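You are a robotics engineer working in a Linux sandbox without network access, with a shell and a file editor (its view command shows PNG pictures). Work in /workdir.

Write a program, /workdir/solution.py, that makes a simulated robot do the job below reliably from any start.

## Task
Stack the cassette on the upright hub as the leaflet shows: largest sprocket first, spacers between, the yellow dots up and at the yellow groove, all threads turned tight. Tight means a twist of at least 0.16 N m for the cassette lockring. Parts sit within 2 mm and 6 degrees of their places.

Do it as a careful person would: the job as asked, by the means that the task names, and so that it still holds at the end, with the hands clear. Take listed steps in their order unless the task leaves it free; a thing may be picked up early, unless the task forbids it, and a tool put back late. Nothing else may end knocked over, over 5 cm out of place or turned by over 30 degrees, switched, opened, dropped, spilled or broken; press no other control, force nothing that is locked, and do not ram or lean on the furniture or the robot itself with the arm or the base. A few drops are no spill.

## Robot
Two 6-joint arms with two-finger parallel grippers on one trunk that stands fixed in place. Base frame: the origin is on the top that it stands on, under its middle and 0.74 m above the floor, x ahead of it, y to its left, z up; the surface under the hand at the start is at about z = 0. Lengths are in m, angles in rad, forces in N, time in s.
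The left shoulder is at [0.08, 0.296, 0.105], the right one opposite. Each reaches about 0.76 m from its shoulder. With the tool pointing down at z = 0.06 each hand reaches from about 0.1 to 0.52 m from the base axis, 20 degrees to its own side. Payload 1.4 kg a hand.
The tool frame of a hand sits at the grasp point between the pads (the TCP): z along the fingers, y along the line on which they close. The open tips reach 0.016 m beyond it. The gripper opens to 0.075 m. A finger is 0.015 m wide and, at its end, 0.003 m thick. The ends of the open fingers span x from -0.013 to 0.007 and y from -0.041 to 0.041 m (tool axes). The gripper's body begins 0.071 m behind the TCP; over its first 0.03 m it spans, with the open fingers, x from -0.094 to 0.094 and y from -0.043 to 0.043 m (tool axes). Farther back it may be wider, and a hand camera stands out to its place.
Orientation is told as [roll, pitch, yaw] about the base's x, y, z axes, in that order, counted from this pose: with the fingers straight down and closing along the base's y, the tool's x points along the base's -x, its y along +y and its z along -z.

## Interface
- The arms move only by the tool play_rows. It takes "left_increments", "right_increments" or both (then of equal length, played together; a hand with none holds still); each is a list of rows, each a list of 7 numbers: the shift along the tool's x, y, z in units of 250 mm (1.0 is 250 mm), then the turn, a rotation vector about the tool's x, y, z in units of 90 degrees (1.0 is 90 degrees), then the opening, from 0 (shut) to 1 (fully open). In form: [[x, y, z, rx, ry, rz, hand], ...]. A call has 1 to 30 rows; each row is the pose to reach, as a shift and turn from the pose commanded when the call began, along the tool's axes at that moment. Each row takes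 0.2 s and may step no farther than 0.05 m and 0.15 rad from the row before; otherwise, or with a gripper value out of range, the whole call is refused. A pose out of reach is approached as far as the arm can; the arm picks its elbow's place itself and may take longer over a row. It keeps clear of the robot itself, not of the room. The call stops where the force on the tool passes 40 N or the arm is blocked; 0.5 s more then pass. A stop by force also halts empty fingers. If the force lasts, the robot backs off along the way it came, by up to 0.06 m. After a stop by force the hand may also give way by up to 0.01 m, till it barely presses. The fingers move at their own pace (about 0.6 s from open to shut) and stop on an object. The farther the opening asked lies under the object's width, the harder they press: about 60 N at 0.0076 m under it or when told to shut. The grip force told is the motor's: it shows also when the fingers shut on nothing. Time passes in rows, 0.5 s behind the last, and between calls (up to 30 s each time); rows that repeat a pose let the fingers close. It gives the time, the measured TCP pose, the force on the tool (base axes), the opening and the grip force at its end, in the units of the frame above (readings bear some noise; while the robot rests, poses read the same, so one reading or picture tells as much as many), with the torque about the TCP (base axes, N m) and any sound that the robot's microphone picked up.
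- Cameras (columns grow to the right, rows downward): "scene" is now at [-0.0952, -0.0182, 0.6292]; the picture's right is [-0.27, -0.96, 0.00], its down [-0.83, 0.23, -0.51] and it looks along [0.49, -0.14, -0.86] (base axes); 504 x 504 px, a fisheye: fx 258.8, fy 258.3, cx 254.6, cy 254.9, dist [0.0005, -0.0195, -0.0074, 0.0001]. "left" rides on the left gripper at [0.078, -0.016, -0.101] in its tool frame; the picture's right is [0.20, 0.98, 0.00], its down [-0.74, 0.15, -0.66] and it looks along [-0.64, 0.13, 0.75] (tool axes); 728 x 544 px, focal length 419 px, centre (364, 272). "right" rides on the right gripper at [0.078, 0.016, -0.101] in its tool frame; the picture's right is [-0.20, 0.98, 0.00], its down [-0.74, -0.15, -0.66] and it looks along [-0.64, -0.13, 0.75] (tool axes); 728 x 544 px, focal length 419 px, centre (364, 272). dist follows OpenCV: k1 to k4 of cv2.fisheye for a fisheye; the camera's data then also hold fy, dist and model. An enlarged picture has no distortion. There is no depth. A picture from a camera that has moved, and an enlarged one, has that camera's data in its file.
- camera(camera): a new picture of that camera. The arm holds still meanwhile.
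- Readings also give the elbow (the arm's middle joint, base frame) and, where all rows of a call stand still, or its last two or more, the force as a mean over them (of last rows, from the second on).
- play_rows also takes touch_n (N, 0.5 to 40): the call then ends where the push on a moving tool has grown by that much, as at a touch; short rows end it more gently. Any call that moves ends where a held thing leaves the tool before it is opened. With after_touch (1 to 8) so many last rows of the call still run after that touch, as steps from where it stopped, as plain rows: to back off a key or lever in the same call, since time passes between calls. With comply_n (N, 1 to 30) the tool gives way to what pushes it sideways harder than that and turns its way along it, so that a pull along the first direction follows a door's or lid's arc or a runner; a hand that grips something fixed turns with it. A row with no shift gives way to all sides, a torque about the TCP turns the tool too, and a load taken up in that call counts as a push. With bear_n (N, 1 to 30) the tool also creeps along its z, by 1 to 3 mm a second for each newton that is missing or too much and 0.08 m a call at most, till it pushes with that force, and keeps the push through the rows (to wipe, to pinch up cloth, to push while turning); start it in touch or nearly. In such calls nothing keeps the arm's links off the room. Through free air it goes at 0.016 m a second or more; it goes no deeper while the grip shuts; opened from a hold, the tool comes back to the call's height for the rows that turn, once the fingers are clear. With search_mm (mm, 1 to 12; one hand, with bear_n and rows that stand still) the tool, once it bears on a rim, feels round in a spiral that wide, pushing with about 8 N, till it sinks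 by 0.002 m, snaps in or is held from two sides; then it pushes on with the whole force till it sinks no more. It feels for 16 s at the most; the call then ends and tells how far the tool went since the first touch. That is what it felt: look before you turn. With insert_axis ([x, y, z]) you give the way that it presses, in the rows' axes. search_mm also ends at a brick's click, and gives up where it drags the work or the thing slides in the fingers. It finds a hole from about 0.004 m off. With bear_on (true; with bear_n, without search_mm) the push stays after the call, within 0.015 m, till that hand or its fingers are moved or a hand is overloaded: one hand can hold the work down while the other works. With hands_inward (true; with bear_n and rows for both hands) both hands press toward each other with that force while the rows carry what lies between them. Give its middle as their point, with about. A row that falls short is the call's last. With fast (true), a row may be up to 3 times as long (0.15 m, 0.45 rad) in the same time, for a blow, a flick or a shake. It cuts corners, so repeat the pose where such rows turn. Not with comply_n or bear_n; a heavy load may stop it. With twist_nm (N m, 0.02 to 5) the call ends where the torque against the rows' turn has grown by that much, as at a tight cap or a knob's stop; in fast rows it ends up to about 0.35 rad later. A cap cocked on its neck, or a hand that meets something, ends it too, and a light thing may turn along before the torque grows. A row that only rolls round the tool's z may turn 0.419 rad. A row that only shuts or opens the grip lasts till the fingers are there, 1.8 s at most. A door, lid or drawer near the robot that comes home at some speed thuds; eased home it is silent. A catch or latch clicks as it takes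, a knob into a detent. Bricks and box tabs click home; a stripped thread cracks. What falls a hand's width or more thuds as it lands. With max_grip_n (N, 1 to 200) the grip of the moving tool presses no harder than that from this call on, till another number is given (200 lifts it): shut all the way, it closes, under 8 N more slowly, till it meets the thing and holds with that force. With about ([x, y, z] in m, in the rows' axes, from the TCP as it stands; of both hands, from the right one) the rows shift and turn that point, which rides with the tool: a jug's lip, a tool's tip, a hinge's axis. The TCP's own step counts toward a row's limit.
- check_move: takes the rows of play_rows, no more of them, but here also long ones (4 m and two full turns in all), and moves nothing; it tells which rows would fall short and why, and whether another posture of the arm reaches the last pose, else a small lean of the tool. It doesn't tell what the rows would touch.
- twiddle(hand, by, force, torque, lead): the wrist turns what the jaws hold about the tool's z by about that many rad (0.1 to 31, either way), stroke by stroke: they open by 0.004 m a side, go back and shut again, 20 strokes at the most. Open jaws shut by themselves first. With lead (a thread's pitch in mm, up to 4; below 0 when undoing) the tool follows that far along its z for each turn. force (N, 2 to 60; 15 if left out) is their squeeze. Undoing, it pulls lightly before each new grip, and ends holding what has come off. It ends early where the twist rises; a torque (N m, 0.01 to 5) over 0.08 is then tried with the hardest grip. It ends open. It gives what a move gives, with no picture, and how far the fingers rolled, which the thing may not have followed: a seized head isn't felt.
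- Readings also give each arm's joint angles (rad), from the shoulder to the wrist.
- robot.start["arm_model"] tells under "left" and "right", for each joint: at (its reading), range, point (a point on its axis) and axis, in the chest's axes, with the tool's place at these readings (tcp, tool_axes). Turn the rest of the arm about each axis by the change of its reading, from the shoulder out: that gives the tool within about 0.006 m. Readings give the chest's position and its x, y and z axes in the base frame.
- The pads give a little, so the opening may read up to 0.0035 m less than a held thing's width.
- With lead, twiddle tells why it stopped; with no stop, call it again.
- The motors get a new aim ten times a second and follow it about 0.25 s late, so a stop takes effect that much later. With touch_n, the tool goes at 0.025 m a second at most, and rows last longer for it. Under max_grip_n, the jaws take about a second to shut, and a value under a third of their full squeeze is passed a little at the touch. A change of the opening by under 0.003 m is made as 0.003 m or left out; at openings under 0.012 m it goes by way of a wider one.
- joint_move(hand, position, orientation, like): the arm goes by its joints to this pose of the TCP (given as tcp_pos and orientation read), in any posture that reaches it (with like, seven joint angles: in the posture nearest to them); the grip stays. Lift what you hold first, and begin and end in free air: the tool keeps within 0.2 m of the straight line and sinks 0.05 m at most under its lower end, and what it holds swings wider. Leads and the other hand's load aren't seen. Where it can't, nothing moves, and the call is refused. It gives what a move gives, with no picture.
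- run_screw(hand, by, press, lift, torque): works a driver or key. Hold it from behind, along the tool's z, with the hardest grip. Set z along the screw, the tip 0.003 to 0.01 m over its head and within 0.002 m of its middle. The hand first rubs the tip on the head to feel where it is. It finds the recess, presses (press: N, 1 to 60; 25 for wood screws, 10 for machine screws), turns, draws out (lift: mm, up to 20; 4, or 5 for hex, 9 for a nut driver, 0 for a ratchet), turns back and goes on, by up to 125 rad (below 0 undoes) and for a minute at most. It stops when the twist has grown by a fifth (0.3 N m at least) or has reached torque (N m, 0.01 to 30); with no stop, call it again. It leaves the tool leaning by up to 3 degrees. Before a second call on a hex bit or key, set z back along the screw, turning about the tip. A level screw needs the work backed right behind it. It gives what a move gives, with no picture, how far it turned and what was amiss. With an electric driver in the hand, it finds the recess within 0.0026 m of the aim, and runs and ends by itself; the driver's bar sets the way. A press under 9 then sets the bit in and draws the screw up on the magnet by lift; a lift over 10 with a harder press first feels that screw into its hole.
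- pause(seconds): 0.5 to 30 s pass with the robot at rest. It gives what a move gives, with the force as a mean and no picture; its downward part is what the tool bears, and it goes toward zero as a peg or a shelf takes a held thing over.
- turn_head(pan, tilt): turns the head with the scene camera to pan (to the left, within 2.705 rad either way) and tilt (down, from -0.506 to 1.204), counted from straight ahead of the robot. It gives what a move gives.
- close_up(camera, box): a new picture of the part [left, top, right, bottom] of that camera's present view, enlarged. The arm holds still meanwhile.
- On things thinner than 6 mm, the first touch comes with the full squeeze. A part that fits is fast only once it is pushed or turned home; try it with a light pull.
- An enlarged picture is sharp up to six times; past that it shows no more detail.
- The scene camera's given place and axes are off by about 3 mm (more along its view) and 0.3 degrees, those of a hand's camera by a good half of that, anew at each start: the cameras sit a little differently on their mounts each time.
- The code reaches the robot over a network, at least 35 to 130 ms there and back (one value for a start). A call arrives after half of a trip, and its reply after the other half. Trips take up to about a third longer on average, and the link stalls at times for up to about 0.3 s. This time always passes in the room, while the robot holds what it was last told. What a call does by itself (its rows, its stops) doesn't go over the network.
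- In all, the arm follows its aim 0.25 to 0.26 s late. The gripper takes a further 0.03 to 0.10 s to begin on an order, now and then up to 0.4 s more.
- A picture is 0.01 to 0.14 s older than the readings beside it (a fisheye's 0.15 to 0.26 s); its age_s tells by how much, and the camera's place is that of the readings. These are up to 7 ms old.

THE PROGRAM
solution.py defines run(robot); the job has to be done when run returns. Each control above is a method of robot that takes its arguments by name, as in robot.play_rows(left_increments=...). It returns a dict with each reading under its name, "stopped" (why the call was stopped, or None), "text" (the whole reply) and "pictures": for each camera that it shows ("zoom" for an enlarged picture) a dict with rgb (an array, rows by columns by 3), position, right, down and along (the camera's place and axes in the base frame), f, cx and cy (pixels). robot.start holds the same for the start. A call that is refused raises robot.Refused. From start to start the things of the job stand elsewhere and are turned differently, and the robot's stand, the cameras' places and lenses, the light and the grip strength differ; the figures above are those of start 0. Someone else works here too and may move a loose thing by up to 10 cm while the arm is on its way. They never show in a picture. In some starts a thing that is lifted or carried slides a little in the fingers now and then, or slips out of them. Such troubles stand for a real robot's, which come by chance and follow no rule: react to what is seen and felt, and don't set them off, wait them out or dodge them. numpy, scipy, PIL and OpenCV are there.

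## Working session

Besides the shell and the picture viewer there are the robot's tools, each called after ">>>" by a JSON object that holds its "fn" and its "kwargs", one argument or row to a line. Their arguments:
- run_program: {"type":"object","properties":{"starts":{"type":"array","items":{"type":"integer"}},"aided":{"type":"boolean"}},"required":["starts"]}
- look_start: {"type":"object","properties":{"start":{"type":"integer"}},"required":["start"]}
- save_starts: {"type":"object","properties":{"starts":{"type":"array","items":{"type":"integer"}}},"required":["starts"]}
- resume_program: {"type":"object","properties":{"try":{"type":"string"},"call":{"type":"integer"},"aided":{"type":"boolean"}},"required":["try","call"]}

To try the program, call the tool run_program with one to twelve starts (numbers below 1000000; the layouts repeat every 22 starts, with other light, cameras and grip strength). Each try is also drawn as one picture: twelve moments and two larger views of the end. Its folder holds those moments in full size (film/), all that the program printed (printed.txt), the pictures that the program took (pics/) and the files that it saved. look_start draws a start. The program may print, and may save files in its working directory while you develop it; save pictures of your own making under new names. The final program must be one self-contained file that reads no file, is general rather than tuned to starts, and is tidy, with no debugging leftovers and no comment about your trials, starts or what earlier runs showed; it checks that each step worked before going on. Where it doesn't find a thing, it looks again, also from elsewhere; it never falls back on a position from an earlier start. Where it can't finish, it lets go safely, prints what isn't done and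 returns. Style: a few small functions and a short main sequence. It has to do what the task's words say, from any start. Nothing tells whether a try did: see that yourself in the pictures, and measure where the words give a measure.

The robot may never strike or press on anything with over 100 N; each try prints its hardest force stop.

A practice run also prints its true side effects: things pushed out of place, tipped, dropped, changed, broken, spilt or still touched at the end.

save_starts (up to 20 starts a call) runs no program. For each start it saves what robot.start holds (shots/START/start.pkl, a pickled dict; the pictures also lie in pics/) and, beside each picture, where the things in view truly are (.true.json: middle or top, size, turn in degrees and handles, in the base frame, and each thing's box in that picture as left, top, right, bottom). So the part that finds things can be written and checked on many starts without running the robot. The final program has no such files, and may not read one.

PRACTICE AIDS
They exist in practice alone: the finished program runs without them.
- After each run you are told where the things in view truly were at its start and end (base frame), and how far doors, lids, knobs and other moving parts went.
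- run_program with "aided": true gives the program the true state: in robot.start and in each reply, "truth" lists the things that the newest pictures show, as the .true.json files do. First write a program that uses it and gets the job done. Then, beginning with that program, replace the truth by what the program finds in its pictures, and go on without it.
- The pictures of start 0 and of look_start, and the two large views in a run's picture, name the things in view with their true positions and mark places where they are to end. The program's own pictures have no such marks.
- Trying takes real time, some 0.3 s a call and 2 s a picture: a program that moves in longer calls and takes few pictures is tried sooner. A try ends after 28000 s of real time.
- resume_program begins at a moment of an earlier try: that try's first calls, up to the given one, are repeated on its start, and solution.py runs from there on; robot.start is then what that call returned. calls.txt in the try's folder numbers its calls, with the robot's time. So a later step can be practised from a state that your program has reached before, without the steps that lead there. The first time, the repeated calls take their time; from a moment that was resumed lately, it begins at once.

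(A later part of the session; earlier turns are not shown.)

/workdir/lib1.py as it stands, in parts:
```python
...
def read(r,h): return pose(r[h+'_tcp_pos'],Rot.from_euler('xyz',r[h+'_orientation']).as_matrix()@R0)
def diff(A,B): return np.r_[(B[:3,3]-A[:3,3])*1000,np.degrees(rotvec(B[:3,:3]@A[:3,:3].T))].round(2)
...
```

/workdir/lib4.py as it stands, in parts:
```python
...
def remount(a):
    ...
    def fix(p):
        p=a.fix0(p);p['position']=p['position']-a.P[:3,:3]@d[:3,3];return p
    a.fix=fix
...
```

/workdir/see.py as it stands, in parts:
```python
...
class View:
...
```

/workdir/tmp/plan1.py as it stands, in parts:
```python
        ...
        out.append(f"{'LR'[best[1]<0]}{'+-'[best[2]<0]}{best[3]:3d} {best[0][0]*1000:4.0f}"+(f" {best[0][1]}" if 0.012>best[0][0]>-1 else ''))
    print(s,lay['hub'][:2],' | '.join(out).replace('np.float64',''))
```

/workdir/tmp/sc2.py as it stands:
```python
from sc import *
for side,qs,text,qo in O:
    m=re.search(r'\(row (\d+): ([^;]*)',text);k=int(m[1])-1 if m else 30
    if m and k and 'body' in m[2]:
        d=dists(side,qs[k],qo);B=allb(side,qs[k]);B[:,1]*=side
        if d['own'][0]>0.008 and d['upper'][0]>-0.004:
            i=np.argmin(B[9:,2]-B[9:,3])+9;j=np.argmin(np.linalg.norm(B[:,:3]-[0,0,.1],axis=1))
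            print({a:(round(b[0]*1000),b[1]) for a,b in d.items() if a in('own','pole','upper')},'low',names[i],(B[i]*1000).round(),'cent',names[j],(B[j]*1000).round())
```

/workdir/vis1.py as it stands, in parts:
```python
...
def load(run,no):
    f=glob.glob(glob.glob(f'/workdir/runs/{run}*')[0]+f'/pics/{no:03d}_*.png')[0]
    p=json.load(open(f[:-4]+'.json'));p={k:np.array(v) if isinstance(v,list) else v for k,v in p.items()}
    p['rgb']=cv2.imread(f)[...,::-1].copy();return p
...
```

```bash
cd /workdir && python3 tmp/sc2.py | sed 's/np.float64//g'
```

```text
{'own': (169, 'wr'), 'pole': (-42, 'wr'), 'upper': (165, 'mot')} low tip [ 66. -96. 104.  12.] cent body [ 11. -27. 151.  24.]
{'own': (27, 'body'), 'pole': (89, 'tip'), 'upper': (54, 'body')} low tip [ 70. 194.  62.  12.] cent tip [ 51. 121.  88.  12.]
{'own': (74, 'cam'), 'pole': (-26, 'wr'), 'upper': (93, 'cam')} low tip [181.  88.  15.  12.] cent wr [ 44. -15.  95.  42.]
{'own': (32, 'tip'), 'pole': (174, 'body'), 'upper': (49, 'body')} low tip [172. 183.  42.  12.] cent body [125. 190. 168.  24.]
{'own': (56, 'tip'), 'pole': (82, 'wr'), 'upper': (60, 'body')} low wr [134.  77.  13.  42.] cent fore [144.  50. 107.  38.]
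{'own': (14, 'body'), 'pole': (179, 'cam'), 'upper': (24, 'body')} low tip [111. 201.  88.  12.] cent tip [111. 201.  88.  12.]
{'own': (22, 'tip'), 'pole': (143, 'tip'), 'upper': (27, 'cam')} low tip [109. 237.  57.  12.] cent tip [ 94. 159.  64.  12.]
{'own': (24, 'body'), 'pole': (100, 'wr'), 'upper': (55, 'body')} low tip [134. 220.  55.  12.] cent body [ 75. 151. 154.  24.]
{'own': (236, 'cam'), 'pole': (3, 'fore'), 'upper': (175, 'cam')} low body [ 125. -113.   41.   24.] cent fore [ 69.  16. 102.  38.]
{'own': (130, 'cam'), 'pole': (-27, 'mot'), 'upper': (109, 'cam')} low tip [193.   9.  18.  12.] cent mot [ 28. -22. 115.  32.]
{'own': (9, 'mot'), 'pole': (89, 'wr'), 'upper': (23, 'cam')} low tip [207. 263.  70.  12.] cent wr [ 51. 153. 162.  42.]
{'own': (180, 'body'), 'pole': (-27, 'wr'), 'upper': (157, 'cam')} low body [95.  2. 49. 24.] cent mot [ 33.  13. 131.  32.]
{'own': (124, 'wr'), 'pole': (0, 'cam'), 'upper': (129, 'mot')} low tip [201.  -5.  18.  12.] cent cam [ 51. -24.  51.  26.]
{'own': (198, 'wr'), 'pole': (-20, 'mot'), 'upper': (186, 'mot')} low cam [ 53. -80.  -9.  26.] cent mot [ 42.   6. 109.  32.]
{'own': (155, 'cam'), 'pole': (-42, 'wr'), 'upper': (139, 'cam')} low tip [112.  21.  81.  12.] cent body [ 24.   8. 158.  24.]
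{'own': (46, 'tip'), 'pole': (18, 'wr'), 'upper': (22, 'cam')} low body [ 83. 135.  35.  24.] cent wr [81. 39. 72. 42.]
{'own': (196, 'cam'), 'pole': (-39, 'wr'), 'upper': (187, 'mot')} low cam [53. 33. 50. 26.] cent camst [ 60.  21. 104.  12.]
{'own': (16, 'body'), 'pole': (217, 'wr'), 'upper': (42, 'body')} low tip [166. 399.  90.  12.] cent mot [130. 248. 207.  32.]
{'own': (16, 'body'), 'pole': (154, 'cam'), 'upper': (46, 'body')} low tip [163. 254.  84.  12.] cent cam [ 92. 189. 205.  26.]
{'own': (46, 'tip'), 'pole': (256, 'up'), 'upper': (59, 'body')} low tip [140. 389. -19.  12.] cent cam [185. 264.  43.  26.]
{'own': (26, 'body'), 'pole': (179, 'wr'), 'upper': (-1, 'cam')} low tip [142. 282. 109.  12.] cent body [116. 228. 210.  24.]
{'own': (83, 'tip'), 'pole': (-28, 'wr'), 'upper': (82, 'body')} low tip [112.  97.  48.  12.] cent body [ 23.  91. 125.  24.]
{'own': (30, 'body'), 'pole': (146, 'cam'), 'upper': (38, 'body')} low tip [133. 135.  69.  12.] cent tip [133. 135.  69.  12.]
{'own': (22, 'body'), 'pole': (135, 'tip'), 'upper': (20, 'cam')} low tip [ 94. 157.  45.  12.] cent tip [132. 119. 104.  12.]
{'own': (42, 'body'), 'pole': (225, 'up'), 'upper': (62, 'body')} low body [188. 400.  58.  24.] cent up [ 71. 303. 174.  45.]
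{'own': (51, 'body'), 'pole': (244, 'up'), 'upper': (74, 'mot')} low body [183. 404.  25.  24.] cent up [ 84. 308. 175.  45.]
{'own': (15, 'tip'), 'pole': (85, 'wr'), 'upper': (40, 'body')} low tip [ 68. 229. 107.  12.] cent body [ 45. 154. 216.  24.]
{'own': (117, 'mot'), 'pole': (-23, 'body'), 'upper': (116, 'mot')} low tip [67. 27. 36. 12.] cent fing [ 35.  31. 108.  24.]
{'own': (186, 'cam'), 'pole': (-38, 'fore'), 'upper': (155, 'cam')} low tip [151. -71.  61.  12.] cent camst [ 50.  -6. 106.  12.]
{'own': (8, 'cam'), 'pole': (194, 'up'), 'upper': (47, 'cam')} low cam [136. 323. 131.  26.] cent up [-31. 272. 184.  45.]
{'own': (34, 'tip'), 'pole': (58, 'wr'), 'upper': (34, 'cam')} low tip [ 52. 176.   6.  12.] cent wr [126.  32. 121.  42.]
{'own': (192, 'body'), 'pole': (-42, 'wr'), 'upper': (170, 'mot')} low body [ 44.  36. 133.  24.] cent body [ 34. -12. 151.  24.]
{'own': (235, 'wr'), 'pole': (-42, 'wr'), 'upper': (208, 'mot')} low tip [ 138. -148.   83.   12.] cent mot [ 18. -25. 172.  32.]
{'own': (131, 'cam'), 'pole': (-42, 'wr'), 'upper': (103, 'cam')} low tip [104.  13.  23.  12.] cent body [ 45. -12. 100.  24.]
{'own': (163, 'wr'), 'pole': (-16, 'wr'), 'upper': (163, 'mot')} low cam [ 23. -60.  54.  26.] cent camst [ 50. -38.  97.  12.]
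{'own': (106, 'cam'), 'pole': (-18, 'body'), 'upper': (118, 'mot')} low cam [ 98. 128.  86.  26.] cent tip [ 67. -15.  93.  12.]
{'own': (29, 'tip'), 'pole': (226, 'fore'), 'upper': (31, 'cam')} low tip [140. 331.  31.  12.] cent body [179. 231.  78.  24.]
{'own': (20, 'tip'), 'pole': (168, 'cam'), 'upper': (32, 'cam')} low tip [135. 283.  50.  12.] cent cam [ 83. 208. 175.  26.]
{'own': (19, 'body'), 'pole': (78, 'wr'), 'upper': (40, 'body')} low tip [156. 262.  52.  12.] cent wr [ 91. 120. 195.  42.]
{'own': (9, 'cam'), 'pole': (218, 'up'), 'upper': (52, 'cam')} low cam [139. 296. 102.  26.] cent up [ 25. 297. 148.  45.]
{'own': (35, 'body'), 'pole': (168, 'wr'), 'upper': (47, 'body')} low tip [224. 267.  38.  12.] cent body [124. 204. 103.  24.]
{'own': (32, 'body'), 'pole': (214, 'cam'), 'upper': (17, 'cam')} low tip [129. 240.  59.  12.] cent tip [179. 188.  93.  12.]
{'own': (19, 'cam'), 'pole': (53, 'wr'), 'upper': (14, 'cam')} low tip [116. 215.  43.  12.] cent body [ 96. 125. 141.  24.]
{'own': (218, 'wr'), 'pole': (-42, 'wr'), 'upper': (209, 'mot')} low tip [ 164. -112.  126.   12.] cent mot [  2. -19. 181.  32.]
{'own': (26, 'body'), 'pole': (162, 'wr'), 'upper': (32, 'cam')} low tip [148. 293.  78.  12.] cent body [141. 193. 141.  24.]
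{'own': (87, 'body'), 'pole': (32, 'wr'), 'upper': (80, 'body')} low body [121. 115.  15.  24.] cent wr [100.  29.  90.  42.]
{'own': (14, 'tip'), 'pole': (177, 'body'), 'upper': (39, 'body')} low tip [112. 252. 110.  12.] cent body [ 94. 211. 219.  24.]
{'own': (26, 'body'), 'pole': (83, 'wr'), 'upper': (56, 'body')} low tip [130. 209.  49.  12.] cent body [ 62. 147. 146.  24.]
{'own': (116, 'wr'), 'pole': (-24, 'body'), 'upper': (118, 'mot')} low cam [63. 16. -3. 26.] cent body [ 25. -18. 118.  24.]
```

```bash
cd /workdir
python3 - <<'E'
import pickle,json,glob,numpy as np
np.set_printoptions(precision=3,suppress=True,linewidth=200)
L=pickle.load(open('tmp/layouts.pkl','rb'))
for s in range(22):
    th={}
    for f in glob.glob(f'shots/{s}/pics/*.true.json'):
        for t in json.load(open(f))['things']: th[t['name'],tuple(t['centre'])]=t
    st=pickle.load(open(f'shots/{s}/start.pkl','rb'))
    lf=[t for t in th.values() if 'cassette leaflet' in t['name']]
    l=L[s];print(s,'hub',l['hub'][:2],'36',l['s36'][:2],'16',l['s16'][:2],'14',l['s14'][:2],int(l['byaw']),'leaf',[(t['centre'],t['size'],t['yaw']) for t in lf],'L',np.array(st['left_tcp_pos']),'R',np.array(st['right_tcp_pos']),st['head pan, tilt'])
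names=set()
for f in glob.glob(f'shots/*/pics/*.true.json'):
    for t in json.load(open(f))['things']: names.add(t['name'])
print(names)
E
```

```text
0 hub [0.309 0.059] 36 [0.486 0.287] 16 [0.257 0.267] 14 [ 0.273 -0.086] -95 leaf [] L [0.388 0.221 0.129] R [ 0.397 -0.297  0.121] [-0.274, 1.037]
1 hub [ 0.308 -0.183] 36 [ 0.319 -0.04 ] 16 [ 0.09  -0.058] 14 [ 0.18 -0.34] -81 leaf [] L [0.397 0.297 0.113] R [ 0.187 -0.628  0.12 ] [-0.555, 1.178]
2 hub [0.308 0.016] 36 [0.444 0.132] 16 [0.224 0.199] 14 [ 0.232 -0.153] -100 leaf [] L [0.397 0.297 0.113] R [ 0.398 -0.297  0.12 ] [-0.534, 0.792]
3 hub [ 0.258 -0.04 ] 36 [0.368 0.136] 16 [0.148 0.203] 14 [ 0.234 -0.174] -92 leaf [] L [0.398 0.297 0.114] R [ 0.399 -0.297  0.12 ] [0.016, 0.771]
4 hub [ 0.32  -0.187] 36 [ 0.39  -0.043] 16 [0.193 0.075] 14 [ 0.191 -0.361] -92 leaf [] L [0.397 0.297 0.114] R [ 0.198 -0.524  0.121] [-0.557, 0.728]
5 hub [ 0.313 -0.082] 36 [0.415 0.208] 16 [0.212 0.1  ] 14 [ 0.204 -0.223] -84 leaf [] L [0.305 0.298 0.129] R [ 0.398 -0.297  0.12 ] [-0.278, 1.201]
6 hub [ 0.315 -0.084] 36 [0.327 0.131] 16 [0.098 0.114] 14 [ 0.242 -0.27 ] -81 leaf [] L [0.398 0.296 0.109] R [ 0.399 -0.297  0.119] [-0.559, 1.201]
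7 hub [ 0.321 -0.183] 36 [0.424 0.043] 16 [ 0.2   -0.005] 14 [ 0.188 -0.321] -91 leaf [] L [0.398 0.297 0.111] R [ 0.398 -0.297  0.12 ] [-0.642, 1.129]
8 hub [ 0.32  -0.085] 36 [0.409 0.187] 16 [0.208 0.074] 14 [ 0.246 -0.224] -103 leaf [] L [0.397 0.297 0.114] R [ 0.398 -0.297  0.121] [-0.084, 0.833]
9 hub [0.319 0.118] 36 [0.506 0.307] 16 [0.276 0.308] 14 [ 0.206 -0.063] -91 leaf [] L [0.397 0.297 0.132] R [ 0.398 -0.297  0.12 ] [-0.267, 1.025]
10 hub [ 0.315 -0.185] 36 [0.313 0.044] 16 [ 0.088 -0.003] 14 [ 0.177 -0.354] -91 leaf [] L [0.397 0.297 0.121] R [ 0.182 -0.532  0.126] [-0.442, 1.063]
11 hub [ 0.264 -0.034] 36 [0.378 0.181] 16 [0.149 0.162] 14 [ 0.241 -0.174] -91 leaf [] L [0.398 0.297 0.114] R [ 0.397 -0.297  0.122] [-0.351, 1.201]
12 hub [ 0.312 -0.084] 36 [0.316 0.075] 16 [0.11  0.176] 14 [ 0.269 -0.223] -109 leaf [] L [0.396 0.297 0.112] R [ 0.398 -0.297  0.119] [0.091, 0.853]
13 hub [ 0.322 -0.09 ] 36 [0.468 0.111] 16 [0.251 0.187] 14 [ 0.181 -0.279] -79 leaf [] L [0.396 0.297 0.113] R [ 0.276 -0.458  0.119] [-0.208, 0.99]
14 hub [ 0.315 -0.081] 36 [0.377 0.1  ] 16 [0.147 0.108] 14 [ 0.28  -0.248] -106 leaf [] L [0.399 0.297 0.118] R [ 0.398 -0.297  0.121] [-0.232, 1.201]
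15 hub [ 0.274 -0.031] 36 [0.35  0.157] 16 [0.132 0.085] 14 [ 0.227 -0.18 ] -92 leaf [] L [0.398 0.297 0.113] R [ 0.398 -0.297  0.119] [0.141, 0.794]
16 hub [ 0.27 -0.37] 36 [ 0.382 -0.173] 16 [ 0.158 -0.222] 14 [ 0.129 -0.539] -115 leaf [] L [0.399 0.299 0.123] R [ 0.307 -0.297  0.126] [-0.885, 0.771]
17 hub [0.311 0.017] 36 [0.452 0.294] 16 [0.255 0.174] 14 [ 0.284 -0.101] -88 leaf [] L [0.399 0.299 0.141] R [ 0.398 -0.297  0.121] [-0.068, 1.101]
18 hub [ 0.314 -0.191] 36 [ 0.452 -0.024] 16 [ 0.223 -0.036] 14 [ 0.169 -0.358] -85 leaf [] L [0.399 0.297 0.115] R [ 0.185 -0.531  0.121] [-0.323, 1.031]
19 hub [ 0.316 -0.084] 36 [0.41  0.102] 16 [0.181 0.118] 14 [ 0.242 -0.252] -89 leaf [] L [0.397 0.297 0.112] R [ 0.398 -0.297  0.119] [-0.583, 0.675]
20 hub [0.322 0.011] 36 [0.394 0.154] 16 [0.165 0.156] 14 [ 0.179 -0.157] -84 leaf [] L [0.399 0.297 0.114] R [ 0.396 -0.297  0.123] [-0.035, 0.677]
21 hub [ 0.318 -0.087] 36 [0.446 0.13 ] 16 [0.234 0.043] 14 [ 0.196 -0.248] -77 leaf [] L [0.398 0.297 0.114] R [ 0.398 -0.297  0.121] [-0.112, 0.731]
{'twenty eight tooth sprocket', 'twenty four tooth sprocket', 'spacer board', 'fourteen tooth sprocket', 'eighteen tooth sprocket', 'sprocket spacer', 'bronze sleeve', 'pedal leaflet', 'amber reflector', 'twenty one tooth sprocket', 'eleven tooth sprocket', 'cassette lockring', 'thirty two tooth sprocket', 'left pedal board', 'thirty six tooth sprocket', 'sixteen tooth sprocket', 'twelve tooth sprocket', 'sprocket board', 'red pedal body'}
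```

```bash
mkdir -p /workdir/src && cd /workdir && cat > src/a_geo.py <<'E'
"""Stacks the ten-speed cassette on its hub and turns the lockring tight."""
import itertools

import cv2
import numpy as np
from numpy.linalg import inv, norm
from scipy.spatial.transform import Rotation

X, Y, Z = np.eye(3)
RANDOM = np.random.default_rng(0)


class Trouble(Exception):
    """A step did not work."""


# ---------------------------------------------------------------- poses (4 x 4, also in batches)

def pose(place=(0, 0, 0), axes=np.eye(3)):
    place, axes = np.asarray(place, float), np.asarray(axes)
    T = np.zeros(np.broadcast_shapes(place.shape[:-1], axes.shape[:-2]) + (4, 4))
    T[..., :3, :3], T[..., :3, 3], T[..., 3, 3] = axes, place, 1
    return T


def turn(axis, angle):
    K = np.cross(np.eye(3), axis)
    angle = np.asarray(angle, float)[..., None, None]
    return pose(axes=np.eye(3) + np.sin(angle) * K + (1 - np.cos(angle)) * K @ K)


def twist(v):
    return pose(v[..., :3], Rotation.from_rotvec(v[..., 3:]).as_matrix())


def untwist(T):
    return np.concatenate([T[..., :3, 3], Rotation.from_matrix(T[..., :3, :3]).as_rotvec()], -1)


def moved(T, by):
    return pose(by) @ T


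def lifted(T, height):
    return moved(T, np.multiply.outer(height, Z))


def apply(T, points):
    return points @ np.swapaxes(T[..., :3, :3], -1, -2) + T[..., None, :3, 3]


def unit(v):
    return v / (norm(v, axis=-1, keepdims=True) + 1e-12)


def heading(T):
    return np.arctan2(T[1, 0], T[0, 0])


def level(T):
    return pose(T[:3, 3]) @ turn(Z, heading(T))


def wrap(angle):
    return (angle + np.pi) % (2 * np.pi) - np.pi


def grid(*values):
    return [v.ravel() for v in np.meshgrid(*values, indexing="ij")]


def line(start, end, step=0.02, angle=0.1):
    """The poses of a straight move, without its start."""
    v = untwist(inv(start) @ end)
    n = int(max(norm(v[:3]) / step, norm(v[3:]) / angle)) + 1
    return start @ twist(np.outer(np.arange(1, n + 1) / n, v))


# ---------------------------------------------------------------- kinematics of an arm

DOWN = pose(axes=np.diag([-1.0, 1, -1]))
FLANGE = pose([0.1663, 0, -0.044]) @ turn(Y, np.pi / 2)
UPPER_ARM, FOREARM, BEND = 0.264, np.hypot(0.245, 0.06), np.arctan2(0.06, 0.245)
LOW = np.array([-2.58, -1.536, 0.35, -1.536, -1.536, -2.059])
HIGH = np.array([2.58, 2.059, 3.054, 1.536, 1.536, 2.059])


def links(base, q):
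    """The poses of upper arm, forearm, wrist and tool."""
    upper = pose(base) @ turn(Z, q[..., 0]) @ pose([0.02, 0, 0]) @ turn(Y, q[..., 1])
    fore = upper @ pose([0, 0, UPPER_ARM]) @ turn(Y, q[..., 2] - np.pi / 2)
    wrist = fore @ pose([0.245, 0, 0.06]) @ turn(Y, q[..., 3])
    return upper, fore, wrist, wrist @ pose([0.074, 0, 0]) @ turn(Z, q[..., 4]) @ turn(X, q[..., 5]) @ FLANGE


def joints(base, T):
    """The joint angles for a tool pose; out of reach they lie beyond the elbow's range."""
    W = T @ inv(FLANGE)
    x, y, z = np.moveaxis(W[..., :3, 3] - base, -1, 0)
    swing = np.arctan2(y, x)
    M = turn(Z, -swing) @ W
    pitch = np.arctan2(-M[..., 2, 0], M[..., 0, 0])
    out, up = np.hypot(x, y) - 0.02 - 0.074 * np.cos(pitch), z + 0.074 * np.sin(pitch)
    elbow = np.arccos(np.clip((out**2 + up**2 - UPPER_ARM**2 - FOREARM**2) / (2 * UPPER_ARM * FOREARM), -1, 1))
    shoulder = np.arctan2(out, up) - np.arctan2(FOREARM * np.sin(elbow), UPPER_ARM + FOREARM * np.cos(elbow))
    return np.stack([swing, shoulder, elbow + BEND, pitch - shoulder - elbow - BEND + np.pi / 2,
                     np.arcsin(np.clip(M[..., 1, 0], -1, 1)), np.arctan2(-M[..., 1, 2], M[..., 1, 1])], -1)


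class Solid:
    """An obstacle: a box with the given half sizes, rounded about its z by radius."""

    def __init__(self, place, half, radius=0.0):
        self.inverse, self.half, self.radius = inv(place), np.array(half), radius

    def gap(self, balls):
        d = abs(apply(self.inverse, balls[..., :3])) - self.half
        side = np.hypot(np.maximum(d[..., 0], 0), np.maximum(d[..., 1], 0)) - self.radius
        return (np.hypot(np.maximum(side, 0), np.maximum(d[..., 2], 0)) - balls[..., 3]).min(-1)


def post(place, radius, bottom, top):
    return Solid(pose([place[0], place[1], (bottom + top) / 2]), [0, 0, (top - bottom) / 2], radius)


def carried(T, balls):
    centres = apply(T, balls[:, :3])
    return np.concatenate([centres, np.broadcast_to(balls[:, 3:], centres.shape[:-1] + (1,))], -1)


def gap_between(a, b):
    apart = norm(a[..., :, None, :3] - b[..., None, :, :3], axis=-1)
    return (apart - a[..., :, None, 3] - b[..., None, :, 3]).min((-1, -2))


# Balls (x, y, z, radius) that cover the links.
UPPER_BALLS = np.array([(0, 0, z, 0.042) for z in (0.07, 0.135, 0.2, 0.264)])
FORE_BALLS = np.array([(x, 0, 0.06, 0.038) for x in (0.03, 0.085, 0.14, 0.19, 0.245)])
WRIST_BALLS = np.array([(0.04, 0, 0.02, 0.042), (0.074, 0, 0.065, 0.042)])
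HAND_BALLS = np.array([(-0.044, 0, z, 0.032) for z in (-0.125, -0.165)]
                      + [(x, y, -0.083, 0.026) for x in (-0.075, -0.043, -0.011) for y in (-0.026, 0.026)])


def camera_balls(side):
    return np.array([(0.085, -0.016 * side, -0.112, 0.026), (0.035, -0.008 * side, -0.113, 0.016)])


def finger_balls(width):
    """From the roots to the two tips."""
    plate = ((-0.045, -0.05, 0.013), (-0.012, -0.048, 0.014), (-0.028, -0.027, 0.009), (-0.004, -0.024, 0.009),
             (-0.008, -0.005, 0.007), (0.001, 0.009, 0.005))
    return np.array([(x, s * (width / 2 + r / 2), z, r) for x, z, r in plate for s in (1, -1)])
E
cat > src/b_arm.py <<'E'


# ---------------------------------------------------------------- an arm

FULL_OPENING = 0.075
ROW_UNITS = np.repeat([0.25, np.pi / 2], 3)
ERROR_SPREAD = np.r_[np.radians([1, 0.4, 0.4, 1, 1, 5]), 0.01, 0.01, 0.01]


class Arm:
    """Takes and gives true poses: the readings are corrected by joint offsets and a shift of the base."""

    def __init__(self, robot, hand, obstacles):
        self.robot, self.hand, self.obstacles = robot, hand, obstacles
        self.side = 1 if hand == "left" else -1
        self.base = np.array([0.06, 0.3 * self.side, 0.105])
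        self.error = np.zeros(9)
        self.reply = robot.start
        self.told = self.reading
        self.opening = min(self.width, FULL_OPENING)
        self.load = np.zeros((0, 4))
        self.other = None
        self.picture = robot.camera(camera=hand)["pictures"][hand]
        self.mount = inv(self.reading) @ camera_pose(self.picture)

    @property
    def reading(self):
        axes = Rotation.from_euler("xyz", self.reply[self.hand + "_orientation"]).as_matrix()
        return pose(self.reply[self.hand + "_tcp_pos"], axes) @ DOWN

    @property
    def width(self):
        return self.reply[self.hand + "_gripper_width"]

    @property
    def tool(self):
        return self.corrected(self.reading)

    @property
    def aim(self):
        return self.corrected(self.told)

    def forward(self, q):
        return links(self.base + self.error[6:], q + self.error[:6])[-1]

    def inverse(self, T):
        return joints(self.base + self.error[6:], T) - self.error[:6]

    def corrected(self, reading):
        return self.forward(joints(self.base, reading))

    def balls(self, q, width=None):
        """The balls round upper arm, forearm with wrist, camera, hand and fingers."""
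        upper, fore, wrist, tool = links(self.base + self.error[6:], q + self.error[:6])
        fingers = finger_balls(max(self.width, self.opening) if width is None else width)
        return (carried(upper, UPPER_BALLS), np.concatenate([carried(fore, FORE_BALLS), carried(wrist, WRIST_BALLS)], -2),
                carried(tool, camera_balls(self.side)), carried(tool, HAND_BALLS), carried(tool, fingers))

    def room(self, q, width=None, near=()):
        """The least distance to anything, with 0.1 rad to a joint's end counting as 0.02 m.

        The fingers may touch the obstacles that are named in near."""
        q = np.asarray(q)
        room = 0.2 * np.minimum(q - LOW, HIGH - q).min(-1)
        inside = room > 0
        if not inside.any():
            return room
        q = q[inside]
        upper, fore, camera, hand, fingers = self.balls(q, width)
        load = carried(self.forward(q), self.load if not near else self.load[:0])
        grip = np.concatenate([hand, fingers, load], -2)
        bulk = np.concatenate([upper, fore, camera, hand], -2)
        whole = np.concatenate([upper, fore, camera, grip], -2)
        foot, trunk = post(self.base, 0.045, 0, 0.14), post(-Y * 0.3 * self.side + X * 0.06, 0.06, 0, 0.14)
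        gaps = [room[inside], foot.gap(camera) + 0.005, foot.gap(grip) - 0.02, gap_between(camera, upper) + 0.012,
                gap_between(grip, upper) - 0.01, post((0, 0), 0.035, 0, 0.2).gap(whole), trunk.gap(whole),
                norm(fore[:, -1, :2] - self.base[:2], axis=-1) - 0.08]
        gaps += [solid.gap(bulk if name in near else whole) for name, solid in self.obstacles().items()]
        if not near:
            other = np.concatenate(self.other.balls(self.other.inverse(self.other.tool)))
            gaps.append(gap_between(whole, other) - 0.015)
        room = np.array(room)
        room[inside] = np.min(gaps, 0)
        return room

    def rows(self, poses, opening):
        steps = untwist(inv(self.told) @ poses) / ROW_UNITS
        return {self.hand + "_increments": [[*map(float, step), float(opening / FULL_OPENING)] for step in steps]}

    def play(self, poses, opening=None, **options):
        """Moves through the poses; tells whether it got to their end without a stop."""
        self.opening = self.opening if opening is None else opening
        poses = links(self.base, self.inverse(np.array(poses)))[-1]
        for i in range(0, len(poses), 30):
            self.reply = self.robot.play_rows(**self.rows(poses[i:i + 30], self.opening), **options)
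            self.told = poses[i:i + 30][-1]
            if self.reply["stopped"] or norm(self.told[:3, 3] - self.reading[:3, 3]) > 0.025:
                self.told = self.reading
                return False
        return True

    def follow(self, poses, opening=None, **options):
        if not self.play(poses, opening, **options):
            raise Trouble(f"the {self.hand} arm was held up")

    def move(self, T, step=0.02, opening=None, rest=0):
        self.follow([*line(self.aim, T, step)] + [T] * rest, opening)

    def grip(self, opening, **options):
        self.follow([self.aim] * 2, opening, **options)

    def settle(self, T, tolerance=0.0005):
        """Aims beyond T by what the soft joints fall short of it."""
        for _ in range(5):
            miss = untwist(inv(self.tool) @ T)
            if norm(miss[:3]) < tolerance and norm(miss[3:]) < 0.01:
                return
            if norm(untwist(inv(self.tool) @ self.aim)[:3]) > 0.008:
                raise Trouble(f"the {self.hand} hand touches something")
            self.move(self.aim @ twist(miss), 0.01, rest=1)

    def clear_ways(self, starts, ends, start, goal):
        """Which straight ways in joint space keep their distance; near start and goal less of it will do."""
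        clear = np.ones(len(starts), bool)
        for parts in ((0, 0.25, 0.5, 0.75, 1), np.arange(1, 32, 2) / 32, np.arange(1, 64, 2) / 64):
            q = starts[clear, None] + (ends - starts)[clear, None] * np.array(parts)[:, None]
            need = [self.room(end) - 0.003 + 0.06 * norm(q - end, axis=-1) for end in (start, goal)]
            clear[clear] = (self.room(q) > np.minimum(0.018, np.minimum(*need))).all(-1)
            if not clear.any():
                break
        return clear

    def route(self, start, goal):
        for count, spread in ((0, 0), (25, 0.25), (40, 0.5), (80, 0.5), (120, 0.9)):
            sides = []
            for end in (start, goal):
                vias = end + np.outer(RANDOM.uniform(0, 0.5, count), start + goal - 2 * end)
                vias = np.vstack([end, vias + RANDOM.normal(0, spread, (count, 6)) - [0, spread, 0, 0, 0, 0]])
                sides.append(vias[self.clear_ways(np.tile(end, (count + 1, 1)), vias, start, goal)])
            ways = np.array([(start, a, b, goal) for a in sides[0] for b in sides[1]]).reshape(-1, 4, 6)
            ways = ways[np.argsort(norm(np.diff(ways, axis=1), axis=-1).sum(1))][:600]
            for i in range(0, len(ways), 40):
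                for way in ways[i:i + 40][self.clear_ways(ways[i:i + 40, 1], ways[i:i + 40, 2], start, goal)]:
                    return way
        raise Trouble(f"the {self.hand} arm finds no free way")

    def travel(self, T, opening=None):
        """Goes to T round the obstacles."""
        self.opening = self.opening if opening is None else opening
        way = self.route(self.inverse(self.aim), self.inverse(T))
        poses = []
        for a, b in zip(way, way[1:]):
            if norm(b - a) > 1e-6:
                fine = self.forward(np.linspace(a, b, 101))
                steps = untwist(inv(fine[:-1]) @ fine[1:])
                rows = np.maximum(norm(steps[:, :3], axis=1) / 0.04, norm(steps[:, 3:], axis=1) / 0.13).max() * 100
                poses += [*self.forward(np.linspace(a, b, int(rows) + 2)[1:]), self.forward(b)]
        self.follow(poses or [T])

    def rise(self):
        """Takes the fingers straight up, leaning the hand outward so that the wrist can follow."""
        T, parts = self.aim, np.arange(1, 9) / 8
        across = turn(Z, self.inverse(T)[0])[:3, 1]
        self.follow(pose(T[:3, 3] + np.outer(parts, 0.16 * Z)) @ turn(across, -0.8 * parts) @ pose(axes=T[:3, :3]))

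    def park(self):
        self.travel(self.forward(np.array([2.0 * self.side, 0.2, 1.3, 0.9, 0, 0])))

    def look(self, point=None, size=None):
        """A picture from the hand's camera, enlarged to a square of that size round the point."""
        if point is None:
            picture = self.robot.camera(camera=self.hand)["pictures"][self.hand]
        else:
            picture = enlarge(self.robot, self.hand, self.picture, self.tool @ self.mount, point, size)
        axes = self.reading[:3, :3].T @ camera_pose(picture)[:3, :3]
        return View(picture, self.tool @ pose(self.mount[:3, 3], axes))

    def vantage(self, point, toward, distance, near=None):
        """A free tool pose from which the camera sees the point, from about the direction toward."""
        n = 6000
        away = unit(unit(toward) + RANDOM.normal(0, 0.2, (n, 3)))
        far = distance * RANDOM.uniform(0.85, 1.4, n)
        aside = turn(Y, RANDOM.uniform(-0.3, 0.3, n)) @ turn(X, RANDOM.uniform(-0.35, -0.08, n))
        across = unit(np.cross(away, RANDOM.normal(size=(n, 3))))
        cameras = pose(point + away * far[:, None], np.stack([across, np.cross(across, away), -away], -1)) @ aside
        tools = cameras @ inv(self.mount)
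        q = self.inverse(tools)
        room = self.room(q)
        near = self.inverse(self.aim) if near is None else self.inverse(near)
        cost = norm(away - unit(toward), axis=1) + 0.5 * far / distance + 0.15 * norm(q - near, axis=1)
        cost += 40 * np.maximum(0.035 - room, 0)
        if room[cost.argmin()] < 0.015:
            raise Trouble(f"the {self.hand} camera can't get there")
        return tools[cost.argmin()]
E
```

```text
(no output)
```

```bash
cd /workdir && cat > src/c_see.py <<'E'


# ---------------------------------------------------------------- fitting edge models to pictures

TINTS = {"light": [[0.33, 0.34, 0.33]], "dark": [[-0.33, -0.34, -0.33]], "yellow": [[0.5, 0.5, -1]],
         "blue": [[-1, 0, 1]], "red": [[1, -1, 0]], "any": 0.7 * np.eye(3)}


def camera_pose(picture):
    u, _, v = np.linalg.svd(np.c_[picture["right"], picture["down"], picture["along"]])
    return pose(picture["position"], u @ v)


def pixels(picture, points):
    """Where points, given in the camera's axes, show in a picture."""
    xy = points[..., :2] / np.maximum(points[..., 2:], 1e-3)
    if "dist" in picture:
        r = norm(xy, axis=-1, keepdims=True) + 1e-9
        xy = xy / r * np.arctan(r) * np.polyval([*picture["dist"][::-1], 1], np.arctan(r) ** 2)
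    return xy * [picture["f"], picture.get("fy", picture["f"])] + [picture["cx"] - 0.5, picture["cy"] - 0.5]


def enlarge(robot, camera, picture, place, point, size):
    seen = apply(inv(place), np.array([point]))[0]
    shape = np.array(picture["rgb"].shape[1::-1], float)
    half = min(picture["f"] * size / norm(seen) / shape[1], 1) * shape / 2
    middle = np.clip(pixels(picture, seen) + 0.5, half, shape - half)
    box = [float(v) for v in (*(middle - half), *(middle + half))]
    return robot.close_up(camera=camera, box=box)["pictures"]["zoom"]


def sample(image, spots):
    spots = spots.astype(np.float32)
    values = cv2.remap(image, spots[..., 0], spots[..., 1], cv2.INTER_LINEAR, borderMode=cv2.BORDER_REPLICATE)
    return values.reshape(*spots.shape[:2], -1)


class View:
    """A picture and the pose of its camera."""

    def __init__(self, picture, place=None):
        self.picture, self.place = picture, camera_pose(picture) if place is None else place
        self.smooth = cv2.GaussianBlur(picture["rgb"].astype(np.float32), (0, 0), 0.8) / 255
        self.tints = {}

    def tint(self, name):
        if name not in self.tints:
            self.tints[name] = self.smooth @ np.float32(TINTS[name]).T
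        return self.tints[name]

    def pixels(self, points):
        return pixels(self.picture, apply(inv(self.place), points))

    def shows(self, spots):
        return ((spots > 2) & (spots < np.array(self.smooth.shape[1::-1]) - 3)).all(-1)

    def scale(self, T):
        return self.picture["f"] / norm(T[:3, 3] - self.place[:3, 3])

    def outline(self, edges, T):
        """The edges' pixels, their outward normals and how far they move along these with a twist of T."""
        to_camera = inv(self.place) @ T
        points, along, out = edges(inv(to_camera)[:3, 3])
        seen, spots = apply(to_camera, points), self.pixels(apply(T, points))
        normals = unit(self.pixels(apply(T, points + 1e-4 * along)) - spots)[:, ::-1] * [-1, 1]
        normals *= np.sign(((self.pixels(apply(T, points + 1e-4 * out)) - spots) * normals).sum(1))[:, None]
        rates = np.c_[normals, -(normals * seen[:, :2]).sum(1) / seen[:, 2]] * self.picture["f"] / seen[:, 2:]
        rates = rates @ to_camera[:3, :3]
        keep = self.shows(spots) & (seen[:, 2] > 0.02)
        return spots[keep], normals[keep], np.c_[rates, np.cross(points, rates)][keep]

    def contrast(self, name, inner, outer):
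        step = sample(self.tint(name), inner) - sample(self.tint(name), outer)
        return norm(step, axis=-1) if name == "any" else step[..., 0]

    def slide(self, model, T, reach):
        """Shifts T across the line of sight to where the model's edges match best; gives that and the match."""
        span = reach * self.scale(T)
        step = max(1.5, span / 20)
        shifts = np.stack(grid(*[np.arange(-span, span + step, step)] * 2), -1)
        score = np.zeros(len(shifts))
        for name, edges in model:
            spots, normals, _ = self.outline(edges, T)
            if len(spots):
                spots, across = spots[:, None] + shifts, normals[:, None] * step
                score += np.clip(self.contrast(name, spots - across, spots + across), -0.05, 0.12).sum(0)
        best = np.argmax(score * (1 - 0.1 * (shifts**2).sum(1) / span**2))
        depth = (inv(self.place) @ T)[2, 3]
        return moved(T, self.place[:3, :2] @ shifts[best] * depth / self.picture["f"]), score[best]

    def probe(self, name, edges, T, reach):
        """For each edge point: how far off the picture's edge lies, the rates, a weight and a tolerance."""
        spots, normals, rates = self.outline(edges, T)
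        if not len(spots):
            return np.zeros(0), rates, np.zeros(0), np.zeros(0)
        span = int(max(3, reach * self.scale(T)))
        steps = np.arange(-span, span + 1)
        spots = spots[:, None] + normals[:, None] * steps[:, None]
        slope = self.contrast(name, spots - normals[:, None], spots + normals[:, None]) / 2
        best = np.argmax(slope * (1 - 0.5 * (steps / span) ** 2), 1)
        inner = np.clip(best, 1, 2 * span - 1)
        a, b, c = (slope[np.arange(len(best)), inner + i] for i in (-1, 0, 1))
        off = steps[inner] + np.clip((a - c) / (2 * (a - 2 * b + c) - 1e-9), -1, 1)
        return off, rates, ((best == inner) & (b > 0.008)) * np.minimum(b / 0.03, 1), np.full(len(off), max(1, span / 4))

    def fit(self, model, guess, spread, search=0.0, reaches=(0.002, 0.0012, 0.0007, 0.0004)):
        """The pose at which the model fits, within about spread (m and rad, in its own axes) of the guess."""
        guess = self.slide(model, guess, search)[0] if search else guess
        T, prior = guess, np.diag(1 / np.square(spread))
        for reach in np.repeat(reaches, 2):
            off, rates, weight, tolerance = map(np.concatenate, zip(*[self.probe(*part, T, reach) for part in model]))
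            change, pull = np.zeros(6), prior @ untwist(inv(guess) @ T)
            for _ in range(5):
                trust = weight / (1 + ((off - rates @ change) / tolerance) ** 2) ** 2 / tolerance**2
                firmness = rates.T @ (rates * trust[:, None]) + prior
                change = np.linalg.solve(firmness, rates.T @ (trust * off) - pull)
            T = T @ twist(change)
        total = sum(len(edges((inv(T) @ self.place)[:3, 3])[0]) for _, edges in model)
        return Fit(T, ((weight > 0) & (abs(off - rates @ change) < 1)).sum() / max(total, 1), firmness)


class Fit:
    """A fitted pose, the share of the model's edges that lie on edges in the picture, and the pose's firmness."""

    def __init__(self, place, share, firmness):
        self.place, self.share, self.firmness = place, share, firmness
E
cat > src/d_models.py <<'E'


# ---------------------------------------------------------------- the things' shapes
# A model lists (tint, edges); edges(eye) gives points, directions and normals that point away from the tint.

TEETH = (36, 32, 28, 24, 21, 18, 16, 14, 12, 11)
PLATE, SPACER = 0.0016, 0.00235
SHOULDER, HUB_HEIGHT = -0.0376, 0.162
SLOT_PITCH, RACK_FLOOR = 0.0383, 0.012


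def tip_radius(teeth):
    return 0.00635 / np.sin(np.pi / teeth) + 0.0019


def polar(radius, angle):
    return np.stack([radius * np.cos(angle), radius * np.sin(angle), 0 * angle], -1)


def circle(radius, count, inward=False):
    out = polar(1, np.arange(count) * 2 * np.pi / count)
    return radius * out, -out if inward else out


def toothed_rim(teeth):
    tip, corners = tip_radius(teeth), []
    for angle in np.pi / 2 + np.arange(teeth) * 2 * np.pi / teeth:
        corners += [*apply(turn(Z, angle), np.array([(tip, -0.00165, 0), (tip, 0.00165, 0)]))]
        gullet = (tip - 0.0019) * X + polar(0.00395, np.radians(np.linspace(242, 118, 7)))
        corners += [*apply(turn(Z, angle + np.pi / teeth), gullet)]
    points, along, _ = lines([(a, b, Z) for a, b in zip(corners, np.roll(corners, -1, 0))], 0.0015)(None)
    return points, np.cross(along, Z)


def splined_bore():
    angles = np.radians(np.add.outer(40 * np.arange(9), (-4, 4, 16, 24))).ravel()
    return polar(np.tile((0.0165, 0.0165, 0.0176, 0.0176), 9), angles), polar(-1, angles)


def lines(segments, step=0.001):
    rows = []
    for a, b, out in np.array(segments, float).reshape(-1, 3, 3):
        count = max(1, int(norm(b - a) / step))
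        rows += [(a + (b - a) * (i + 0.5) / count, unit(b - a), out) for i in range(count)]
    edges = tuple(np.array(rows).reshape(-1, 3, 3).swapaxes(0, 1))
    return lambda eye: edges


def wall(loop, top, bottom, hide=False):
    """The outline of an upright wall along a loop; with hide, only where it faces away from the eye."""
    points, out = loop

    def edges(eye):
        facing = ((eye - points) * out).sum(1) > 0
        heights = np.where(facing == (eye[2] > top), bottom, top)
        keep = ~(facing & hide)
        return (points + np.outer(heights, Z))[keep], np.cross(Z, out)[keep], out[keep]
    return edges


def bevelled(loop, height, bevel):
    points, out = loop

    def edges(eye):
        beyond = ((eye - points) * out).sum(1) < height - eye[2]
        return points + height * Z - bevel * np.where(beyond[:, None], out, Z), np.cross(Z, out), out
    return edges


def placed(model, T):
    def move(edges):
        def moved_edges(eye):
            points, along, out = edges(apply(inv(T), eye[None])[0])
            return apply(T, points), along @ T[:3, :3].T, out @ T[:3, :3].T
        return moved_edges
    return [(name, move(edges)) for name, edges in model]


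def sprocket_model(teeth, bore=True):
    """x points to the yellow dot, z out of the dot's face."""
    loops = [toothed_rim(teeth)] + [splined_bore()] * bore
    return [("any", wall(loop, PLATE / 2, -PLATE / 2, True)) for loop in loops]


def dot_model(teeth):
    place, size = {11: (0.0187, 0.0015), 12: (0.0193, 0.0017)}.get(teeth, (0.0205, 0.00225))
    top = PLATE / 2 + 0.001 * (teeth == 11)
    return placed([("yellow", wall(circle(size, 16), 0, 0))], pose([place, 0, top]))


def spacer_model():
    return [("blue", wall(circle(0.0205, 90), SPACER / 2, -SPACER / 2)),
            ("blue", wall(circle(0.0178, 70, True), SPACER / 2, -SPACER / 2, True))]


def cap_model():
    """The hub's frame lies in the middle of its top, with x toward the yellow groove."""
    return [("light", bevelled(circle(0.00955, 60), -0.001, 0.00047)),
            ("light", bevelled(circle(0.00595, 40, True), -0.001, 0.00047))]


def hub_model(bare=0.036):
    """The hub's top and that much of its splines."""
    def flanks(eye):
        out = polar(1, np.arctan2(eye[1], eye[0]) + np.arccos(0.01722 / norm(eye[:2])) * np.array([1, -1]))
        return lines([(0.01722 * u - 0.004 * Z, 0.01722 * u - min(bare, 0.02) * Z, u) for u in out])(eye)

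    def rim(eye):
        points, along, out = wall(circle(0.01497, 80, True), 0, 0)(eye)
        far = ((eye - points) * out).sum(1) > 0
        return points[far], along[far], out[far]

    groove = lines([((0.01605, s * 0.00262, -0.001), (0.01605, s * 0.00262, 0.002 - bare), s * Y) for s in (1, -1)])
    return cap_model() + [("light", rim)] + [("yellow", groove), ("any", flanks)] * (bare > 0.008)


def finger_model(width):
    segments = []
    for s in (1, -1):
        y = s * width / 2
        segments += [((0.006, y + s * 0.00276, 0.013), (0.006, y + s * 0.0058, -0.004), s * Y),
                     ((-0.00537, y, 0.0149), (-0.01793, y, 0.001), Z - X), ((0.002, y, 0.01492), (-0.006, y, 0.01492), Z)]
        segments += [((0.006, y + s * 0.0003, 0.0142), (0.006, y + s * 0.0024, 0.0142), Z)] * 3
    return [("dark", lines(segments, 0.0007))]
E
cat > build.py <<'E'
import glob
open('/workdir/main.py','w').write(''.join(open(f).read() for f in sorted(glob.glob('/workdir/src/*.py'))))
E
python3 build.py && cat > solution.py <<'E'
import sys; sys.path.insert(0,'/workdir')
from main import *
import pickle
def run(robot):
    obs={'table':Solid(pose([0,0,-0.4]),[3,3,0.58])}
    L,R=[Arm(robot,h,lambda:obs) for h in ('left','right')];L.other,R.other=R,L
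    for a in (L,R): a.rise()
    for a in (L,R): a.park()
    out={}
    r=robot.turn_head(pan=-0.3,tilt=1.0);r=robot.camera(camera='scene');p=r['pictures']['scene'];out['scene']=p;out['truth']=r['truth']
    out['tiles']=[enlarge(robot,'scene',p,camera_pose(p),(x,y,0.03),0.5) for x,y in ((0.3,0.2),(0.3,-0.15),(0.25,-0.55))]
    pickle.dump(out,open('out.pkl','wb'))
E
```

```text
(no output)
```

>>> {"fn": "run_program", "kwargs": {
  "starts": [10,16],
  "aided": true
}}

```text
start 10: the program crashed; ended at 5 s after 4 calls; force stops 0; side effects: none; picture: runs/023_start10/film.png
truly, at the start (base frame, m): thirty six tooth sprocket middle [0.313, 0.044, 0.086], turned 102.0 degrees; sprocket spacer middle [0.329, -0.344, 0.027], turned -91.0 degrees; thirty two tooth sprocket middle [0.275, 0.036, 0.078], turned 102.0 degrees; sprocket spacer middle [0.328, -0.416, 0.027], turned -91.0 degrees; twenty eight tooth sprocket middle [0.238, 0.029, 0.07], turned 102.0 degrees; sprocket spacer middle [0.327, -0.488, 0.027], turned -91.0 degrees; twenty four tooth sprocket middle [0.201, 0.021, 0.062], turned 102.0 degrees; sprocket spacer middle [0.326, -0.56, 0.027], turned -91.0 degrees; twenty one tooth sprocket middle [0.162, 0.013, 0.056], turned 102.0 degrees; sprocket spacer middle [0.325, -0.632, 0.027], turned -91.0 degrees; eighteen tooth sprocket middle [0.125, 0.005, 0.05], turned 102.0 degrees; sprocket spacer middle [0.259, -0.38, 0.027], turned -91.0 degrees; sixteen tooth sprocket middle [0.088, -0.003, 0.046], turned 102.0 degrees; sprocket spacer middle [0.258, -0.452, 0.027], turned -91.0 degrees; fourteen tooth sprocket middle [0.177, -0.354, 0.025], turned -91.0 degrees; sprocket spacer middle [0.257, -0.524, 0.027],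 turned -91.0 degrees
truly, at the end (base frame, m): thirty six tooth sprocket middle [0.313, 0.044, 0.086], turned 102.0 degrees; thirty two tooth sprocket middle [0.275, 0.036, 0.078], turned 102.0 degrees; twenty eight tooth sprocket middle [0.238, 0.029, 0.07], turned 102.0 degrees; sprocket spacer middle [0.327, -0.488, 0.027], turned -91.0 degrees; twenty four tooth sprocket middle [0.201, 0.021, 0.062], turned 102.0 degrees; sprocket spacer middle [0.326, -0.56, 0.027], turned -91.0 degrees; twenty one tooth sprocket middle [0.162, 0.013, 0.056], turned 102.0 degrees; sprocket spacer middle [0.325, -0.632, 0.027], turned -91.0 degrees; eighteen tooth sprocket middle [0.125, 0.005, 0.05], turned 102.0 degrees; sixteen tooth sprocket middle [0.088, -0.003, 0.046], turned 102.0 degrees; red pedal body middle [0.425, 0.275, 0.06], turned -90.0 degrees; bronze sleeve middle [0.35, 0.275, 0.053], turned -90.0 degrees; amber reflector middle [0.35, 0.327, 0.039], turned -90.0 degrees; amber reflector middle [0.35, 0.223, 0.039], turned -90.0 degrees; right pedal board middle [0.33, 0.275, 0.021], turned -90.0 degrees; dust cap middle [0.285, 0.245, 0.022], turned -90.0 degrees
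Traceback (most recent call last):
  File "solution.py", line 8, in run
    for a in (L,R): a.park()
                    ~~~~~~^^
  File "/workdir/main.py", line 319, in park
    self.travel(self.forward(np.array([2.0 * self.side, 0.2, 1.3, 0.9, 0, 0])))
    ~~~~~~~~~~~^^^^^^^^^^^^^^^^^^^^^^^^^^^^^^^^^^^^^^^^^^^^^^^^^^^^^^^^^^^^^^^^
  File "/workdir/main.py", line 302, in travel
    way = self.route(self.inverse(self.aim), self.inverse(T))
  File "/workdir/main.py", line 297, in route
    raise Trouble(f"the {self.hand} arm finds no free way")
main.Trouble: the left arm finds no free way

start 16: the program crashed; ended at 5 s after 4 calls; force stops 0; side effects: none; picture: runs/023_start16/film.png
truly, at the start (base frame, m): thirty six tooth sprocket middle [0.382, -0.173, 0.086], turned 102.0 degrees; thirty two tooth sprocket middle [0.345, -0.181, 0.078], turned 102.0 degrees; twenty eight tooth sprocket middle [0.307, -0.189, 0.07], turned 102.0 degrees; twenty four tooth sprocket middle [0.27, -0.197, 0.062], turned 102.0 degrees; twenty one tooth sprocket middle [0.232, -0.206, 0.056], turned 102.0 degrees; eighteen tooth sprocket middle [0.195, -0.214, 0.05], turned 102.0 degrees; sixteen tooth sprocket middle [0.158, -0.222, 0.046], turned 102.0 degrees; fourteen tooth sprocket middle [0.129, -0.539, 0.025], turned -115.0 degrees; twelve tooth sprocket middle [0.091, -0.621, 0.025], turned -115.0 degrees; cassette lockring middle [0.02, -0.775, 0.025], turned -115.0 degrees; pedal leaflet middle [0.549, 0.275, 0.133], turned -90.0 degrees; sprocket board middle [0.269, -0.197, 0.014], turned -78.0 degrees; red pedal body middle [0.375, 0.525, 0.06], turned -90.0 degrees; amber reflector middle [0.3, 0.077, 0.039], turned -90.0 degrees;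 left pedal board middle [0.28, 0.525, 0.021], turned -90.0 degrees; red pedal body middle [0.375, 0.025, 0.06], turned -90.0 degrees
truly, at the end (base frame, m): thirty six tooth sprocket middle [0.382, -0.173, 0.086], turned 102.0 degrees; thirty two tooth sprocket middle [0.345, -0.181, 0.078], turned 102.0 degrees; twenty eight tooth sprocket middle [0.307, -0.189, 0.07], turned 102.0 degrees; twenty four tooth sprocket middle [0.27, -0.197, 0.062], turned 102.0 degrees; twenty one tooth sprocket middle [0.232, -0.206, 0.056], turned 102.0 degrees; eighteen tooth sprocket middle [0.195, -0.214, 0.05], turned 102.0 degrees; sixteen tooth sprocket middle [0.158, -0.222, 0.046], turned 102.0 degrees; fourteen tooth sprocket middle [0.129, -0.539, 0.025], turned -115.0 degrees; pedal leaflet middle [0.549, 0.275, 0.133], turned -90.0 degrees; sprocket board middle [0.269, -0.197, 0.014], turned -78.0 degrees; red pedal body middle [0.375, 0.525, 0.06], turned -90.0 degrees; amber reflector middle [0.3, 0.077, 0.039], turned -90.0 degrees; red pedal body middle [0.375, 0.025, 0.06], turned -90.0 degrees; bronze sleeve middle [0.3, 0.025, 0.053], turned -90.0 degrees; left pedal board middle [0.28, 0.525, 0.021], turned -90.0 degrees; small pedal bearing middle [0.175, -0.031, 0.023], turned -90.0 degrees
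Traceback (most recent call last):
  File "solution.py", line 8, in run
    for a in (L,R): a.park()
                    ~~~~~~^^
  File "/workdir/main.py", line 319, in park
    self.travel(self.forward(np.array([2.0 * self.side, 0.2, 1.3, 0.9, 0, 0])))
    ~~~~~~~~~~~^^^^^^^^^^^^^^^^^^^^^^^^^^^^^^^^^^^^^^^^^^^^^^^^^^^^^^^^^^^^^^^^
  File "/workdir/main.py", line 302, in travel
    way = self.route(self.inverse(self.aim), self.inverse(T))
  File "/workdir/main.py", line 297, in route
    raise Trouble(f"the {self.hand} arm finds no free way")
main.Trouble: the left arm finds no free way
```

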